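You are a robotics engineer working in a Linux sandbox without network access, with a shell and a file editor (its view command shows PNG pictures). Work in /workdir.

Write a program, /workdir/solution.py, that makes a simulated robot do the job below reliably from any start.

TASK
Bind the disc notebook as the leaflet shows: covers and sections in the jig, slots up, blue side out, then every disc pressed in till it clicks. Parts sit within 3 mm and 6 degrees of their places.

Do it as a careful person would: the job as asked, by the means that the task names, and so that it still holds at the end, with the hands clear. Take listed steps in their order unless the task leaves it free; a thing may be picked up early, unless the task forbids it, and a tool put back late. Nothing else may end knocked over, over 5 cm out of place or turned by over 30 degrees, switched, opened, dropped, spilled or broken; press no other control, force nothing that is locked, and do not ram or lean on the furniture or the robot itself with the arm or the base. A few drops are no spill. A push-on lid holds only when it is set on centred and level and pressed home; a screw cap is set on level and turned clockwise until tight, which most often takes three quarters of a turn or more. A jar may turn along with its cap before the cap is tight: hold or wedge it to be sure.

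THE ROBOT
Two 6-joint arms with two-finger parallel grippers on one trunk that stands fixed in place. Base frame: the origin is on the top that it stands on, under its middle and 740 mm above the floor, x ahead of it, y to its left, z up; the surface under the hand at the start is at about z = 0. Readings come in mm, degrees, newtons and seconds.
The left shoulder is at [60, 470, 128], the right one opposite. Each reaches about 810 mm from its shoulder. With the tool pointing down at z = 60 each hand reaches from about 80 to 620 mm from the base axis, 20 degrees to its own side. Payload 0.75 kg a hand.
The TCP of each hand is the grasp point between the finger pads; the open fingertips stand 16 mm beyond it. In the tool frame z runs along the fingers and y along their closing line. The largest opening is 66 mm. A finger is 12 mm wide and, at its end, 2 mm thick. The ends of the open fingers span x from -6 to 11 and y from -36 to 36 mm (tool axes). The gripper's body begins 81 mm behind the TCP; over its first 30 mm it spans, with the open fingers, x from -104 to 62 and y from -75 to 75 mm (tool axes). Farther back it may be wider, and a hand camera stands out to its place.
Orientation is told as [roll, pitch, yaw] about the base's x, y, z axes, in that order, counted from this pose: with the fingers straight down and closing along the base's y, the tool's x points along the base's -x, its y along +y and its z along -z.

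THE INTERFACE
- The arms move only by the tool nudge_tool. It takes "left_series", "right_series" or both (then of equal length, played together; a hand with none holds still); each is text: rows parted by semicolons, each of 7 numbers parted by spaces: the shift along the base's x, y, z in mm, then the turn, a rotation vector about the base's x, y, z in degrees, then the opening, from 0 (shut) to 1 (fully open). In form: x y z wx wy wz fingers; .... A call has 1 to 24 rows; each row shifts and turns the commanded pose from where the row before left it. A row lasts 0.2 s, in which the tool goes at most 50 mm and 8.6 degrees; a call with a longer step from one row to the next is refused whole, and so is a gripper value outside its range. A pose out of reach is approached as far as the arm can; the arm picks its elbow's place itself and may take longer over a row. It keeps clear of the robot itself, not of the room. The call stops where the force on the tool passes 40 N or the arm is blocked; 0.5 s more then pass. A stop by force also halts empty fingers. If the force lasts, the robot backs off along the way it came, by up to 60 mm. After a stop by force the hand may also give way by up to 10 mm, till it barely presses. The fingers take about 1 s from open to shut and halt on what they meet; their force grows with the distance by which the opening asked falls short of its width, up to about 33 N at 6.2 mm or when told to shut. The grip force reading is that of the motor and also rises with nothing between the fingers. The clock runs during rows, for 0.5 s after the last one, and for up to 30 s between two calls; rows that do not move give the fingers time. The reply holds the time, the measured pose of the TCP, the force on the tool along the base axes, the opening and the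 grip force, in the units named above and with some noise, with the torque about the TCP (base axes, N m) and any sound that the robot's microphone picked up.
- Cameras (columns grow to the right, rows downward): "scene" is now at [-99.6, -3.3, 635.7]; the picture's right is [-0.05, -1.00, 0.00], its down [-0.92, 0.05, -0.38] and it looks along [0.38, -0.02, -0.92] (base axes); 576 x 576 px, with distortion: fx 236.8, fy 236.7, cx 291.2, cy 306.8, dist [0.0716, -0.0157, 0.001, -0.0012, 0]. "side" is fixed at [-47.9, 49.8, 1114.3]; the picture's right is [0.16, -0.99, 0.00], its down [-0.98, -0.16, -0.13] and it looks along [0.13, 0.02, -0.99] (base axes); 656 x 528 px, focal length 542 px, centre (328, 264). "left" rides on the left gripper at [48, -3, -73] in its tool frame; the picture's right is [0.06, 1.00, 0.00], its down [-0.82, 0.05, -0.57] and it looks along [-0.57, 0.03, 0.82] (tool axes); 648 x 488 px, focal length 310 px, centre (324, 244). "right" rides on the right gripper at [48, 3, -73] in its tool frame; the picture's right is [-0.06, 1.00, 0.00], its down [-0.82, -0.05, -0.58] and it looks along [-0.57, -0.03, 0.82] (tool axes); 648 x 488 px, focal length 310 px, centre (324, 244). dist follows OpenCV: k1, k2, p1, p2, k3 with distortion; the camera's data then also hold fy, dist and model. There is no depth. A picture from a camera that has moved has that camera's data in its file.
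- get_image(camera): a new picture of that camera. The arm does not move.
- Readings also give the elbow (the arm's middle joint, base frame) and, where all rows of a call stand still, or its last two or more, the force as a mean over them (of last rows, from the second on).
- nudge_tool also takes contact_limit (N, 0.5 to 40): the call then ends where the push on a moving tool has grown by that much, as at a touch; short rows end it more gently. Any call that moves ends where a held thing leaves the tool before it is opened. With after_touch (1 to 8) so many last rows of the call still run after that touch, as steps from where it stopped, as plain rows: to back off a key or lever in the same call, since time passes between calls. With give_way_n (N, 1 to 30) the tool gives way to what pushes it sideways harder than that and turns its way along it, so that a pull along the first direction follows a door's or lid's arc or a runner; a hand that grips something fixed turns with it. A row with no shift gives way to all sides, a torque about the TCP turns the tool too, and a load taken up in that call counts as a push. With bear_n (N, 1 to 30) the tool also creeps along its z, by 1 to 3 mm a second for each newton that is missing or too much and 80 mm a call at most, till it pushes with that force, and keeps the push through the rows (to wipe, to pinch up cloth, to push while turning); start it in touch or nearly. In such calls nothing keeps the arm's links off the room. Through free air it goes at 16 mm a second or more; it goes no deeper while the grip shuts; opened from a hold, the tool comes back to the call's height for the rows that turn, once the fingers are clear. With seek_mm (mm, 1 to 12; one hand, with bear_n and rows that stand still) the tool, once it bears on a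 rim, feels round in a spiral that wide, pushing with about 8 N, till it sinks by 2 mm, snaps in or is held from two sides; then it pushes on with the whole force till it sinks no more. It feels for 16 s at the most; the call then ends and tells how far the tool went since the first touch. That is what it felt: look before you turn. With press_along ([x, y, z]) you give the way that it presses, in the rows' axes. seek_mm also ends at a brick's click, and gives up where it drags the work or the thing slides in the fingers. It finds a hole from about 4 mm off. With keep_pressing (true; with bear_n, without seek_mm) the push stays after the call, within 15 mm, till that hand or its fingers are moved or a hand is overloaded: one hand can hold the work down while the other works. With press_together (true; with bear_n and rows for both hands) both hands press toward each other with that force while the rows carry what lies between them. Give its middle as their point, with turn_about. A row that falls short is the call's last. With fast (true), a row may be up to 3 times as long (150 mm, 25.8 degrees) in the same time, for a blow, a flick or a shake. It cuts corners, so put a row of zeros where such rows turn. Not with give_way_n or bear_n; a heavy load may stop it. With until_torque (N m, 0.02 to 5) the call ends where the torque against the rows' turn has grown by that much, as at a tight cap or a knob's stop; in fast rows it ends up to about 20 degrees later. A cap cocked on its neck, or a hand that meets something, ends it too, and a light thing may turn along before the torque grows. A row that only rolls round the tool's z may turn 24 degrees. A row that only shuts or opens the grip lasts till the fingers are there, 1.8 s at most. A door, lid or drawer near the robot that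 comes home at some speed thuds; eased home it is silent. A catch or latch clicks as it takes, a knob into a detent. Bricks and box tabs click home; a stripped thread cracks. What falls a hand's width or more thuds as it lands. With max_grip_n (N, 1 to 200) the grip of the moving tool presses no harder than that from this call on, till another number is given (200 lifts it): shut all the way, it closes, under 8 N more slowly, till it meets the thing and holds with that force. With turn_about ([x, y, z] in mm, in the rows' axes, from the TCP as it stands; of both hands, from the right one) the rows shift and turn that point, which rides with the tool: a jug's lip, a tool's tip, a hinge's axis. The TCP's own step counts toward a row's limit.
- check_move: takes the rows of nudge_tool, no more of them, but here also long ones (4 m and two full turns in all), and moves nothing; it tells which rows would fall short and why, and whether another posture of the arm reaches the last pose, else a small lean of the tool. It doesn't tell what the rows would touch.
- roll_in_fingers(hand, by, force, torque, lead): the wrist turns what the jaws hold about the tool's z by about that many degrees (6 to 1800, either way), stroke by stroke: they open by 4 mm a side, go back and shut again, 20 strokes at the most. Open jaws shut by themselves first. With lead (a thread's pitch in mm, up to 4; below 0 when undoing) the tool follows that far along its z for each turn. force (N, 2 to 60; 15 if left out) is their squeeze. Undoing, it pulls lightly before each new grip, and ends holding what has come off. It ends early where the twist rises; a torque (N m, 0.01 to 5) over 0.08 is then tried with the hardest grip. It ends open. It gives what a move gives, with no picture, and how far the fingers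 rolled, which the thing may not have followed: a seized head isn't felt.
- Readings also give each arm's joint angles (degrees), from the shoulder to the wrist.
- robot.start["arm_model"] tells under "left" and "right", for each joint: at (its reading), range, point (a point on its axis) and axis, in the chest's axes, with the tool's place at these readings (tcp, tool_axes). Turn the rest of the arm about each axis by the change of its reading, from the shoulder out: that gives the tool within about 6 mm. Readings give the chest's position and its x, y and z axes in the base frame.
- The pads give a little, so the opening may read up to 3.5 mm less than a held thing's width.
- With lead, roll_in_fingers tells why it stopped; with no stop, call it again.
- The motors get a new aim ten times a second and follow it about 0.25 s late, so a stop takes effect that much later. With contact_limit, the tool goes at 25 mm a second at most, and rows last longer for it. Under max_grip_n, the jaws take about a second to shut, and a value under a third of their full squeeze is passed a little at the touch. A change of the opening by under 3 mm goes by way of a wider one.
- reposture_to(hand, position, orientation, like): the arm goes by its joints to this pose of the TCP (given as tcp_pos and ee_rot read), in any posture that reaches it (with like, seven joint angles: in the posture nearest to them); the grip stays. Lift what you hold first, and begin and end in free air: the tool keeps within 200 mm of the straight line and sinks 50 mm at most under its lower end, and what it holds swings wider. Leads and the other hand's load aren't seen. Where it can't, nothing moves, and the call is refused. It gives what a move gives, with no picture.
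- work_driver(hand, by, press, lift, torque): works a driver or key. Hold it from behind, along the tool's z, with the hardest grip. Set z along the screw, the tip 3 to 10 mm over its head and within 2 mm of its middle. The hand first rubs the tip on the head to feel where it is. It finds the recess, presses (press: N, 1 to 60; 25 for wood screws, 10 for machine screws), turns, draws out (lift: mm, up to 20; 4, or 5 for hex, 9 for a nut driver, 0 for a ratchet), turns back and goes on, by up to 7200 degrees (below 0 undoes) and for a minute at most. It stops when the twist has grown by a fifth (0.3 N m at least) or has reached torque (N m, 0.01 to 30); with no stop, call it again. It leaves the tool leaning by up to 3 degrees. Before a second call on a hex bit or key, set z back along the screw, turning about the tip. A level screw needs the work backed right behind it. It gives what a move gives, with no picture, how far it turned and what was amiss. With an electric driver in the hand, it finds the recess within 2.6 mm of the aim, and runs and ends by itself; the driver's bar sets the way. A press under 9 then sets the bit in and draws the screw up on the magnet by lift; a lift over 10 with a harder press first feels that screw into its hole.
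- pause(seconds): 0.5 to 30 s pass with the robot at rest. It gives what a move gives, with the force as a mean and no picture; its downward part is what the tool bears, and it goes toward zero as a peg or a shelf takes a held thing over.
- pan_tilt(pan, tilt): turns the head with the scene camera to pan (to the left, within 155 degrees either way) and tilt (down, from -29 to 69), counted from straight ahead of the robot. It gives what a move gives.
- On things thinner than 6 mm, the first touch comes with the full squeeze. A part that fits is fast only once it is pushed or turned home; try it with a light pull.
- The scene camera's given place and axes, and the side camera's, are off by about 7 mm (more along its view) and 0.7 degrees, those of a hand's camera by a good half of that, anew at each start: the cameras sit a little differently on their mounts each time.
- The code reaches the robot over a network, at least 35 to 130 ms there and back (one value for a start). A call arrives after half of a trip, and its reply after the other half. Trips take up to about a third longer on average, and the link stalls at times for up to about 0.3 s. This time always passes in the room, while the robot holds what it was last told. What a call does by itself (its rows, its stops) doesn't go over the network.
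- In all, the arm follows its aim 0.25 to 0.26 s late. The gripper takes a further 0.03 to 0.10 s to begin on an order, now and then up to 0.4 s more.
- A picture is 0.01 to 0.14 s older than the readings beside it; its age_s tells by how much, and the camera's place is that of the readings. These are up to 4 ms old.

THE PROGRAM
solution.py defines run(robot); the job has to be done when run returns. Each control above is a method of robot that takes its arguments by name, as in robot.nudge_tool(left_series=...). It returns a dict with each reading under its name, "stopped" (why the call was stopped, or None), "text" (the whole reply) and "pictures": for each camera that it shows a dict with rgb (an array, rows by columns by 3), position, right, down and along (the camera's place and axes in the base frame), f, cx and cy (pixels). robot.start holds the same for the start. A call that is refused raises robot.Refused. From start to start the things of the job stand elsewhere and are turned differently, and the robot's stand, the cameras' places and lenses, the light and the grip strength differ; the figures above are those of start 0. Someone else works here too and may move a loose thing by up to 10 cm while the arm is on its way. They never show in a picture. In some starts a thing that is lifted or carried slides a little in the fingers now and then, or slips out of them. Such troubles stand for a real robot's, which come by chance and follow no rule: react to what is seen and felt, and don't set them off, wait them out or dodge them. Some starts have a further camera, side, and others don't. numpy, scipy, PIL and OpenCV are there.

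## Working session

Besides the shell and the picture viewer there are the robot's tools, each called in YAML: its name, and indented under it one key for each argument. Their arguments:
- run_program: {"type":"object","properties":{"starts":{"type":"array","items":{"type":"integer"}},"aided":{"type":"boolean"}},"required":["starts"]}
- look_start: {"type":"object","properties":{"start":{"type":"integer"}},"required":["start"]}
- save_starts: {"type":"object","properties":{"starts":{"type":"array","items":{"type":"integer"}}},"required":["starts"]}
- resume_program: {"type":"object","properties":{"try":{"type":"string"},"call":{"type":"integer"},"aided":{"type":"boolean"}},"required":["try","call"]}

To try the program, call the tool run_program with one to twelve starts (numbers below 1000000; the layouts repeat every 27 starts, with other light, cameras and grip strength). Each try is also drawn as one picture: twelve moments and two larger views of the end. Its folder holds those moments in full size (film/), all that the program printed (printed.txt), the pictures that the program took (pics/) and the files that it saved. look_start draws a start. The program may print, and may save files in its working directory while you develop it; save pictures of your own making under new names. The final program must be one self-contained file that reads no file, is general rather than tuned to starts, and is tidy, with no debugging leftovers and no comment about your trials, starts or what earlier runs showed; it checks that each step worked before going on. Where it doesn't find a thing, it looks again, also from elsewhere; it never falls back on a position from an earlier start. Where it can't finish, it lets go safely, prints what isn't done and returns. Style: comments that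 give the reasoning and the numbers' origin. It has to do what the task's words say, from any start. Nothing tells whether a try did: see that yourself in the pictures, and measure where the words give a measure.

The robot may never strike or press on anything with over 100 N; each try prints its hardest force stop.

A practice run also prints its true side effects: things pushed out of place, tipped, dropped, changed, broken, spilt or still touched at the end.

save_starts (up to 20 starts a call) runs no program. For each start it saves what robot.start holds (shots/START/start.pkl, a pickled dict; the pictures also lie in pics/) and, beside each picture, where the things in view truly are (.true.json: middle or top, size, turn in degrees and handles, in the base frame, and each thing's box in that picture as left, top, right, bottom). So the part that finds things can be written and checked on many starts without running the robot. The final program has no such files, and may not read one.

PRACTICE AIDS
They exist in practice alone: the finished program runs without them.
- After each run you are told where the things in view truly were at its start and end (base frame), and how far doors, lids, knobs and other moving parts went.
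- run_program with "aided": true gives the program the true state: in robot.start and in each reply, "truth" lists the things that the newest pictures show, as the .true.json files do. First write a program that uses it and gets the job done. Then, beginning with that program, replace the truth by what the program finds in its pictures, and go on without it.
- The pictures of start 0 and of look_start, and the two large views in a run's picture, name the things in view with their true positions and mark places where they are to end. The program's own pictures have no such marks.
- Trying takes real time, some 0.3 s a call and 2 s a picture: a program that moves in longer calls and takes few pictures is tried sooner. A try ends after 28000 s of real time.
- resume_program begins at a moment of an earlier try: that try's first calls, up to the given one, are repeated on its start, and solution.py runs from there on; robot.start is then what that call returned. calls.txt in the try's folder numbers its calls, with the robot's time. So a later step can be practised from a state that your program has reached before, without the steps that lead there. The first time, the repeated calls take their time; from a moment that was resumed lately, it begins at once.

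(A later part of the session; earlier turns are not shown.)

```bash
cd /workdir && cat src/f_sheets.py
```

```text
    # ---------------------------------------------------------------- sheets

    def in_rack(self):
        return [colour for colour in SHEETS if colour not in self.stacked]

    def bay(self, colour):
        return self.rack @ pose((0, RACK_PITCH * self.bays[colour], TOP))

    def over_rack(self, y):
        """The tool's pose for looking along the sheets in the rack, from y across it."""
        return self.rack @ tool_pose((60, y, TOP + 83), (-1, 0))

    def seek_rack(self):
        """Find the rack again, from the head, after someone has moved it."""
        self.park(self.sheet_arm)
        for view in self.head_views():
            rack, _, fit = find_rack(view, self.in_rack(), self.bays, (self.rack, 120, 40))
            note('seek rack', rack[:2, 3], yaw_of(rack), fit)
            if fit > 0.35:
                self.rack = rack
                break
        self.sheet_arm.move(self.rack @ tool_pose((60, 0, TRAVEL), (-1, 0)), step=45)

    def sight_rack(self, bay, aside):
        """Look into the rack from `aside` mm to both sides of a bay, and fit its pose. Returns the two views."""
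        arm, left = self.sheet_arm, self.in_rack()
        arm.opening = FULL_OPENING
        for _ in range(4):
            views = []
            for y in (aside, -aside):
                arm.move(self.over_rack(RACK_PITCH * bay + y))
                views.append(arm.look())
            for shift, angle in ((24, 8), (110, 32)):
                starts = [find_rack(view, left, self.bays, (self.rack, shift, angle))[0] for view in views]
                fit = best_track(views, rack_shape(self.bays, left), starts + [self.rack], (6, 6, 0.7, 0.3, 0.3, 3),
                                 (3, 3, 0, 0, 0, 1), 0.75, tries=10)
                if fit.share > 0.65:        # the many parallel edges give a wrong pose a share of up to a half
                    break
            note('rack', fit.T[:3, 3], yaw_of(fit.T), fit.share)
            if fit.share > 0.48:
                self.rack = upright(*fit.T[:2, 3], 0, yaw_of(fit.T))
                return views
            self.seek_rack()
        raise Unfinished('the rack was not found')

    def read_rack(self):
        """Tell from close by which sheet stands in which bay, and which way the blue side faces."""
        both = self.sight_rack(0, 25)
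        solids = placed(self.rack, rack_shape(self.bays, SHEETS).solids)
        face = lattice(np.arange(-80, 81, 10), [3.5], (-15, -25, -35))

        def inward(bay):
            return -1 if bay > 0 else 1

        def match(views, colour, bay, points):
            return colour_at(views, colour, carry(self.rack, points * (1, inward(bay), 1) + (0, RACK_PITCH * bay, TOP)),
                             solids)

        # The blue cover's inside is as pale as the white section, so the top edges count as well.
        scores = [[match(both, colour, bay, face) + match(both, colour, bay, TABS) for bay in range(-2, 3)]
                  for colour in SHEETS]
        self.bays = dict(zip(SHEETS, (linear_sum_assignment(scores, maximize=True)[1] - 2).tolist()))
        # From 70 mm aside, the face shows over its neighbour even if the cover leans away.
        bay = self.bays['blue']
        self.sheet_arm.move(self.over_rack(RACK_PITCH * bay + 70 * inward(bay)))
        blue = match([self.sheet_arm.look()], 'blue', bay, face)
        self.front = inward(bay) if blue > 0.4 else -inward(bay)
        note('front', self.front, blue, self.bays, np.array(scores).ravel())

    def sight_sheet(self, colour, aside):
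        """A sheet's pose in the rack, stood upright, or None if it is not there."""
        views = self.sight_rack(self.bays[colour], aside)
        # In its bay a sheet can lean by 2 degrees and slide lengthwise.
        starts = [self.bay(colour) @ pose((x, y, 0), turn((-0.6 * y, 0, 0)))
                  for x, y in ((0, 0), (0, 2.5), (0, -2.5), (15, 0), (-15, 0))]
        others = placed(self.rack, rack_shape(self.bays, [c for c in self.in_rack() if c != colour]).solids)
        fit = best_track(views, SHEET[colour], starts, (4, 3, 0.7, 2, 0.3, 0.7), (2, 2, 0, 1, 0, 0.3), 0.8,
                         others, tries=10, prior=self.bay(colour))
        match = colour_at(views, colour, carry(fit.T, TABS))
        note(colour, gap(np.eye(4), inverse(self.bay(colour)) @ fit.T), fit.share, match)
        return upright(*fit.T[:2, 3], TOP, yaw_of(fit.T)) if fit.share > 0.48 and match > 0.3 else None

    def hover_over_sheet(self, colour):
        """Bring the open fingers just above a sheet in the rack. Returns the pose in which to grip it."""
        arm = self.sheet_arm
        for aside in (18, 26, 12, 34):
            sheet = self.sight_sheet(colour, aside)
            if sheet is None:
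                continue
            arm.opening = 36            # passes between the neighbours, 45 mm to either side
            arm.move(raised(sheet, GRIP_DEPTH + 42) @ SHEET_GRIP)
            arm.settle(raised(sheet, GRIP_DEPTH + 14) @ SHEET_GRIP, 1.0)
            # One last look, in case the rack has been moved meanwhile.
            fit = track([arm.look()], rack_shape(self.bays, self.in_rack()), self.rack, (1.5, 1.5, 1, 0.5, 0.5, 0.7))
            note('last look', gap(self.rack, fit.T), fit.share)
            if fit.share > 0.5:
                return sheet @ SHEET_GRIP
            arm.move(raised(sheet, 90) @ SHEET_GRIP)
        raise Unfinished(f'the {colour} sheet was not found')

    def take_sheet(self, colour):
        arm = self.sheet_arm
        for _ in range(3):
            grip = self.hover_over_sheet(colour)
            if arm.lower(grip, step=10) and arm.take(SHEETS[colour]):
                note('taken', gap(grip, arm.pose()), arm.held_width)
                self.source = grip, CARRY - FLOOR
                arm.move(raised(grip, 45), raised(grip, CARRY - FLOOR), step=25)
                return
            note('missed', arm.reading('opening'))
            arm.grip(36)
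            arm.move(raised(grip, 90))
        raise Unfinished(f'the {colour} sheet could not be gripped')

    def take_post(self):
        """Put the disc hand where its camera sees the jig's front, and tie that camera to the jig."""
        arm, side = self.disc_arm, self.front
        arm.move(self.at_jig((-200, 150 * side, 230), (4, -3 * side), 10),
                 self.at_jig((-200, 150 * side, 115), (4, -3 * side), 27))
        fit = best_track([arm.look()], JIG, [self.jig], (3, 3, 3, 0.4, 0.4, 0.4), (2.5, 2.5, 2.5, 0.3, 0.3, 0.3), 0.8,
                         tries=20, prior=self.jig)
        note('post', gap(self.jig, fit.T), fit.share)
        self.watch = self.jig @ inverse(fit.T) if fit.share > 0.5 else np.eye(4)

    def watching(self):
        view = self.disc_arm.look()
        view.T = self.watch @ view.T
        return view

    def watch_sheet(self, view, colour, expected, starts, spread, kicks):
        """Track a sheet at the jig in a picture from the watching hand."""
        others = self.sheet_arm.solids() + placed(self.jig, JIG.solids)
        return best_track([view], SHEET[colour], starts, spread, kicks, 0.85, others, tries=25, prior=expected)

    def shows_face(self, view, colour):
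        """Whether the foremost sheet in the jig has this colour, judged above the jig's wall."""
        face = lattice(np.arange(-70, 71, 10), [0], (-18, -26, -34))
        return colour_at([view], colour, carry(self.in_slot(0, FLOOR), face)) > 0.35

    def sheet_grip(self, colour, grip):
        """The tool's pose on the held sheet as it is now: it can slide and turn between the pads."""
        view, expected = self.watching(), self.sheet_arm.pose() @ inverse(grip)
        for shifts in ([0], (0, -15, 15, -30, 30, -45, 45)):
            starts = [expected @ twist((x, 0, -slide, 0, tilt, 0))
                      for x, slide, tilt in lattice(shifts, (0, 7, 14, 21), (0, -6, 6))]
            fit = self.watch_sheet(view, colour, expected, starts, (10, 0.8, 10, 0.8, 10, 0.8), (5, 0, 5, 0, 5, 0))
            if fit.share > 0.7:
                break
        change = gap(np.eye(4), inverse(expected) @ fit.T)
        note('in hand', change, fit.share)
        return inverse(twist(change * (1, 0, 1, 0, 1, 0))) @ grip if fit.share > 0.6 else grip

    def in_slot(self, y, z, lean=0.0):
        """A sheet's pose with its lower edge at y (toward the front) and z, leaning back by `lean`."""
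        return self.jig @ pose((0, self.front * y, z), turn((self.front * lean, 0, 0))) @ pose((0, 0, SHEET_HEIGHT))

    def insert_sheet(self, colour):
        """Carry the held sheet to the jig and set it in front of the others."""
        arm, thickness, grip = self.sheet_arm, SHEETS[colour], SHEET_GRIP
        behind = sum(SHEETS[c] for c in self.stacked)
        tight, room = behind + thickness / 2 - SLOT[1], 2 * SLOT[1] - behind - thickness
        if behind:
            # It is let go where the rear fingertip is still above the sheets behind it.
            y, lean, drop = tight + min(0.7 * room, 6.5), 0.7, GRIP_DEPTH + 1
        else:
            # The first cover is too thin to stand, so it is left leaning on the rear wall.
            y, lean, drop = tight + 4.5, 3.5, 2
        # Across first and then along the slot, which keeps well away from the robot's post.
        along = max(carry(inverse(self.jig), arm.pose()[:3, 3])[0], 150)
        above = self.in_slot(tight + 9, CARRY)
        arm.move(above @ pose((along, 0, 0)) @ grip, above @ grip, step=25)
        for _ in range(3):
            grip = self.sheet_grip(colour, grip)
            arm.settle(self.in_slot(tight + 9, TOP + 8) @ grip, 1.0)
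            if arm.lower(self.in_slot(tight + 8, TOP - 14) @ grip, 9):
                arm.move(self.in_slot(y + 1, MOUTH[2] + 16) @ grip, step=12)
                grip = self.sheet_grip(colour, grip)
                arm.settle(self.in_slot(y, MOUTH[2] + 7) @ grip)
                depth = carry(grip, (PAD_X, 0, TIP))[2] + GRIP_DEPTH if behind else 0
                if arm.lower(self.in_slot(y, FLOOR + drop - depth, lean) @ grip):
                    note('lowered', gap(arm.planned(), arm.pose()), arm.reading('contact_force'))
                    self.stacked.append(colour)
                    arm.grip(thickness + 7)
                    arm.move(raised(arm.planned(), GRIP_DEPTH + 22), step=10)
                    return
            note('held up')
            arm.move(raised(arm.planned(), CARRY - carry(arm.planned() @ inverse(grip), (0, 0, -SHEET_HEIGHT))[2]),
                     above @ grip, step=15)
        raise Unfinished(f'the {colour} sheet would not go into the jig')

    def square_up(self, y):
        """Pinch the sheets in the jig together, which stands them upright with their middle at y."""
        arm = self.sheet_arm
        pinch = self.in_slot(y, FLOOR) @ SHEET_GRIP
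        arm.opening = FULL_OPENING
        arm.move(raised(pinch, 50))
        arm.lower(raised(pinch, 8), 9)
        arm.settle(pinch, 0.5)
        arm.grip(0)
        note('pinch', arm.reading('opening'), gap(pinch, arm.pose()))
        arm.grip(sum(SHEETS[c] for c in self.stacked) + 24)
        arm.move(raised(pinch, 55), step=12)

    def press_sheet(self, top):
        """Push down a sheet that has stuck, with the shut fingertips across its top edge. Returns the height felt."""
        arm = self.sheet_arm
        x, y, _ = carry(inverse(self.jig) @ top, (12.5, 0, 0))
        press = self.jig @ tips_at((x, y, TOP), (0, self.outward))
        height = top[2, 3] - TOP + 15
        arm.opening = 0
        arm.move(raised(arm.planned(), height), raised(press, height + 10))
        arm.settle(raised(press, height))
        arm.push(raised(press, -16), step=4)        # about 12 N
        felt = carry(arm.pose(), (PAD_X, 0, TIP))[2]
        note('felt', felt)
        arm.move(raised(press, 45), step=12)
        return felt

    def seat_sheet(self, colour):
        """Square up the pack, and see that its newest sheet is down and leaves the way in free."""
        pack = sum(SHEETS[c] for c in self.stacked)
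        middle = 0.0 if len(self.stacked) == len(SHEETS) else pack / 2 - SLOT[1] + 0.8
        y = middle + (pack - SHEETS[colour]) / 2
        felt_down = False
        for _ in range(5):
            if len(self.stacked) > 1:
                self.square_up(middle)
            starts = [self.in_slot(y + dy, FLOOR + dz, lean) for dy, lean in ((0, 0), (3, 6), (0, -5))
                      for dz in (0, 8, 18)]
            view = self.watching()
            fit = self.watch_sheet(view, colour, self.in_slot(y, FLOOR), starts, (1.5, 4, 5, 4, 1, 0.5),
                                   (0, 2, 4, 2, 0, 0))
            seen = fit.share > 0.57 and self.shows_face(view, colour)
            _, top_y, top_z = carry(inverse(self.jig), fit.T[:3, 3])
            note('seated', self.front * top_y - y, top_z, fit.share, seen)
            tr(self, 'cover', 0); tr(self, 'section', 0)
            # The camera gives the height to about 3 mm; where it is in doubt, the touch decides.
            if seen and top_z > TOP + (8 if felt_down else 3.5):
                felt_down = self.press_sheet(fit.T) < TOP + 3
            elif seen and (self.front * top_y < y + 5 or colour == 'blue'):
                return
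            elif len(self.stacked) == 1:
                self.square_up(middle - 2)
        raise Unfinished(f'the {colour} sheet does not stand in its place')

    def centre_pack(self):
        """Stand the white section over the slot's middle, since the discs take their places from it."""
        arm, aim = self.sheet_arm, 0.0
        for attempt in range(4):
            arm.opening = FULL_OPENING
            arm.move(self.at_jig((85, 0, 190), (-1, 0)))
            (_, y), fit = find_pack(arm.look(), self.jig, self.front, self.pack)
            y *= self.front
            note('pack', y, fit)
            if fit > 0.4 and abs(y) < 1.3 + 0.3 * attempt:
                return
            aim = np.clip(aim - 0.3 * y, -2.5, 2.5)
            self.square_up(aim)

    def place_sheet(self, colour):
        """Bring a sheet from the rack into the jig, starting afresh if the hand is stopped or loses it."""
        arm, lost = self.sheet_arm, False
        for _ in range(6):
            try:
                if not arm.held_width:
                    (self.recover_sheet if lost else self.take_sheet)(colour)
                if arm.held_width:
                    self.insert_sheet(colour)
            except Blocked:
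                note('blocked')
                self.rise(arm)
            except Slipped:
                note('slipped')
                print(f'The {colour} sheet slipped out of the hand.')
                lost = True
                self.rise(arm)
                if self.shows_face(self.watching(), colour):        # it has dropped into the jig
                    self.stacked.append(colour)
            if colour in self.stacked:
                return
        raise Unfinished(f'the {colour} sheet could not be brought into the jig')

    def stack_sheets(self):
        for colour in self.in_rack():
            self.place_sheet(colour)
            self.seat_sheet(colour)
            checkpoint(self, colour)
        self.centre_pack()
        self.park(self.sheet_arm)
        checkpoint(self, 'centred')
```

```bash
cd /workdir && python3 - <<'E'
import cv2, numpy as np
d='runs/059_start7009/pics/'
names=['152_left','159_left','169_right','175_scene','199_left','205_left','215_right','221_scene','249_left']
ims=[]
for n in names:
    im=cv2.imread(d+n+'.png'); im=cv2.resize(im,(520,392))
    cv2.putText(im,n,(5,20),0,0.7,(0,255,255),2); ims.append(im)
cv2.imwrite('dev/look_7009.png',np.vstack([np.hstack(ims[i:i+3]) for i in (0,3,6)]))
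E
sed -n '/def take(/,/^    def /p;/def move(/,/^    def /p;/def send(/,/^    def /p' src/a_core.py; grep -n "Slipped" src/*.py
```

```text
    def send(self, aims):
        """Play a list of joint aims as rows. Returns False if the call was stopped or fell short."""
        steps, last = [], self.chain(self.aim)[0]
        for aim in aims:
            T = self.chain(aim)[0]
            step = gap(last, T)
            parts = int(max(np.linalg.norm(step[:3]) / 49, np.linalg.norm(step[3:]) / 8.4)) + 1
            steps += [step / parts] * parts
            last = T
        self.aim = aims[-1]
        for first in range(0, len(steps), 24):
            reply = self.link.call('nudge_tool', **self.rows(steps[first:first + 24]))
            done = not reply['stopped'] and 'out of reach' not in reply['text']
            if not done:
                # A stop puts the aim on the reading; a row that falls short leaves it where it got to.
                self.plan, self.slack, self.anchored = self.joints(), np.zeros(6), False
                self.aim = self.plan if reply['stopped'] else self.loaded(self.plan)
                break
        if self.reading('opening') < 0.4 * self.held_width or (self.held_width and 'left the tool' in reply['text']):
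            # The robot may tell of the loss only in the next call and stop that, so it is one that stands still.
            self.grip(12)
            raise Slipped(f'a part slipped out of the {self.side} hand')
        return done

    def aim_for(self, q):
    def move(self, *goals, step=30.0):
        """Go through true tool poses in free air."""
        if not self.push(*goals, step=step):
            raise Blocked(f'the {self.side} hand was stopped on its way')
        self.learn(np.where(np.abs(self.slack) == DEAD_BAND, 0.7, 0.4))
        if not self.anchored and self.pose()[2, 3] > 190:
            self.anchor()

    def swing(self, goal, near):
    def take(self, thickness):
        """Shut the fingers and say whether they hold something this thick (the pads give up to 3.5 mm)."""
        width = self.grip(0)
        if max(0.6, thickness - 3.5) <= width <= thickness + 1:
            self.held_width = width
        return self.held_width > 0

    def solids(self):
src/a_core.py:29:class Slipped(Unfinished):
src/a_core.py:279:            raise Slipped(f'a part slipped out of the {self.side} hand')
src/f_sheets.py:273:            except Slipped:
src/f_t_fallen.py:214:            raise Slipped(f'the {colour} sheet fell over')
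src/g_discs.py:196:            except Slipped:
```

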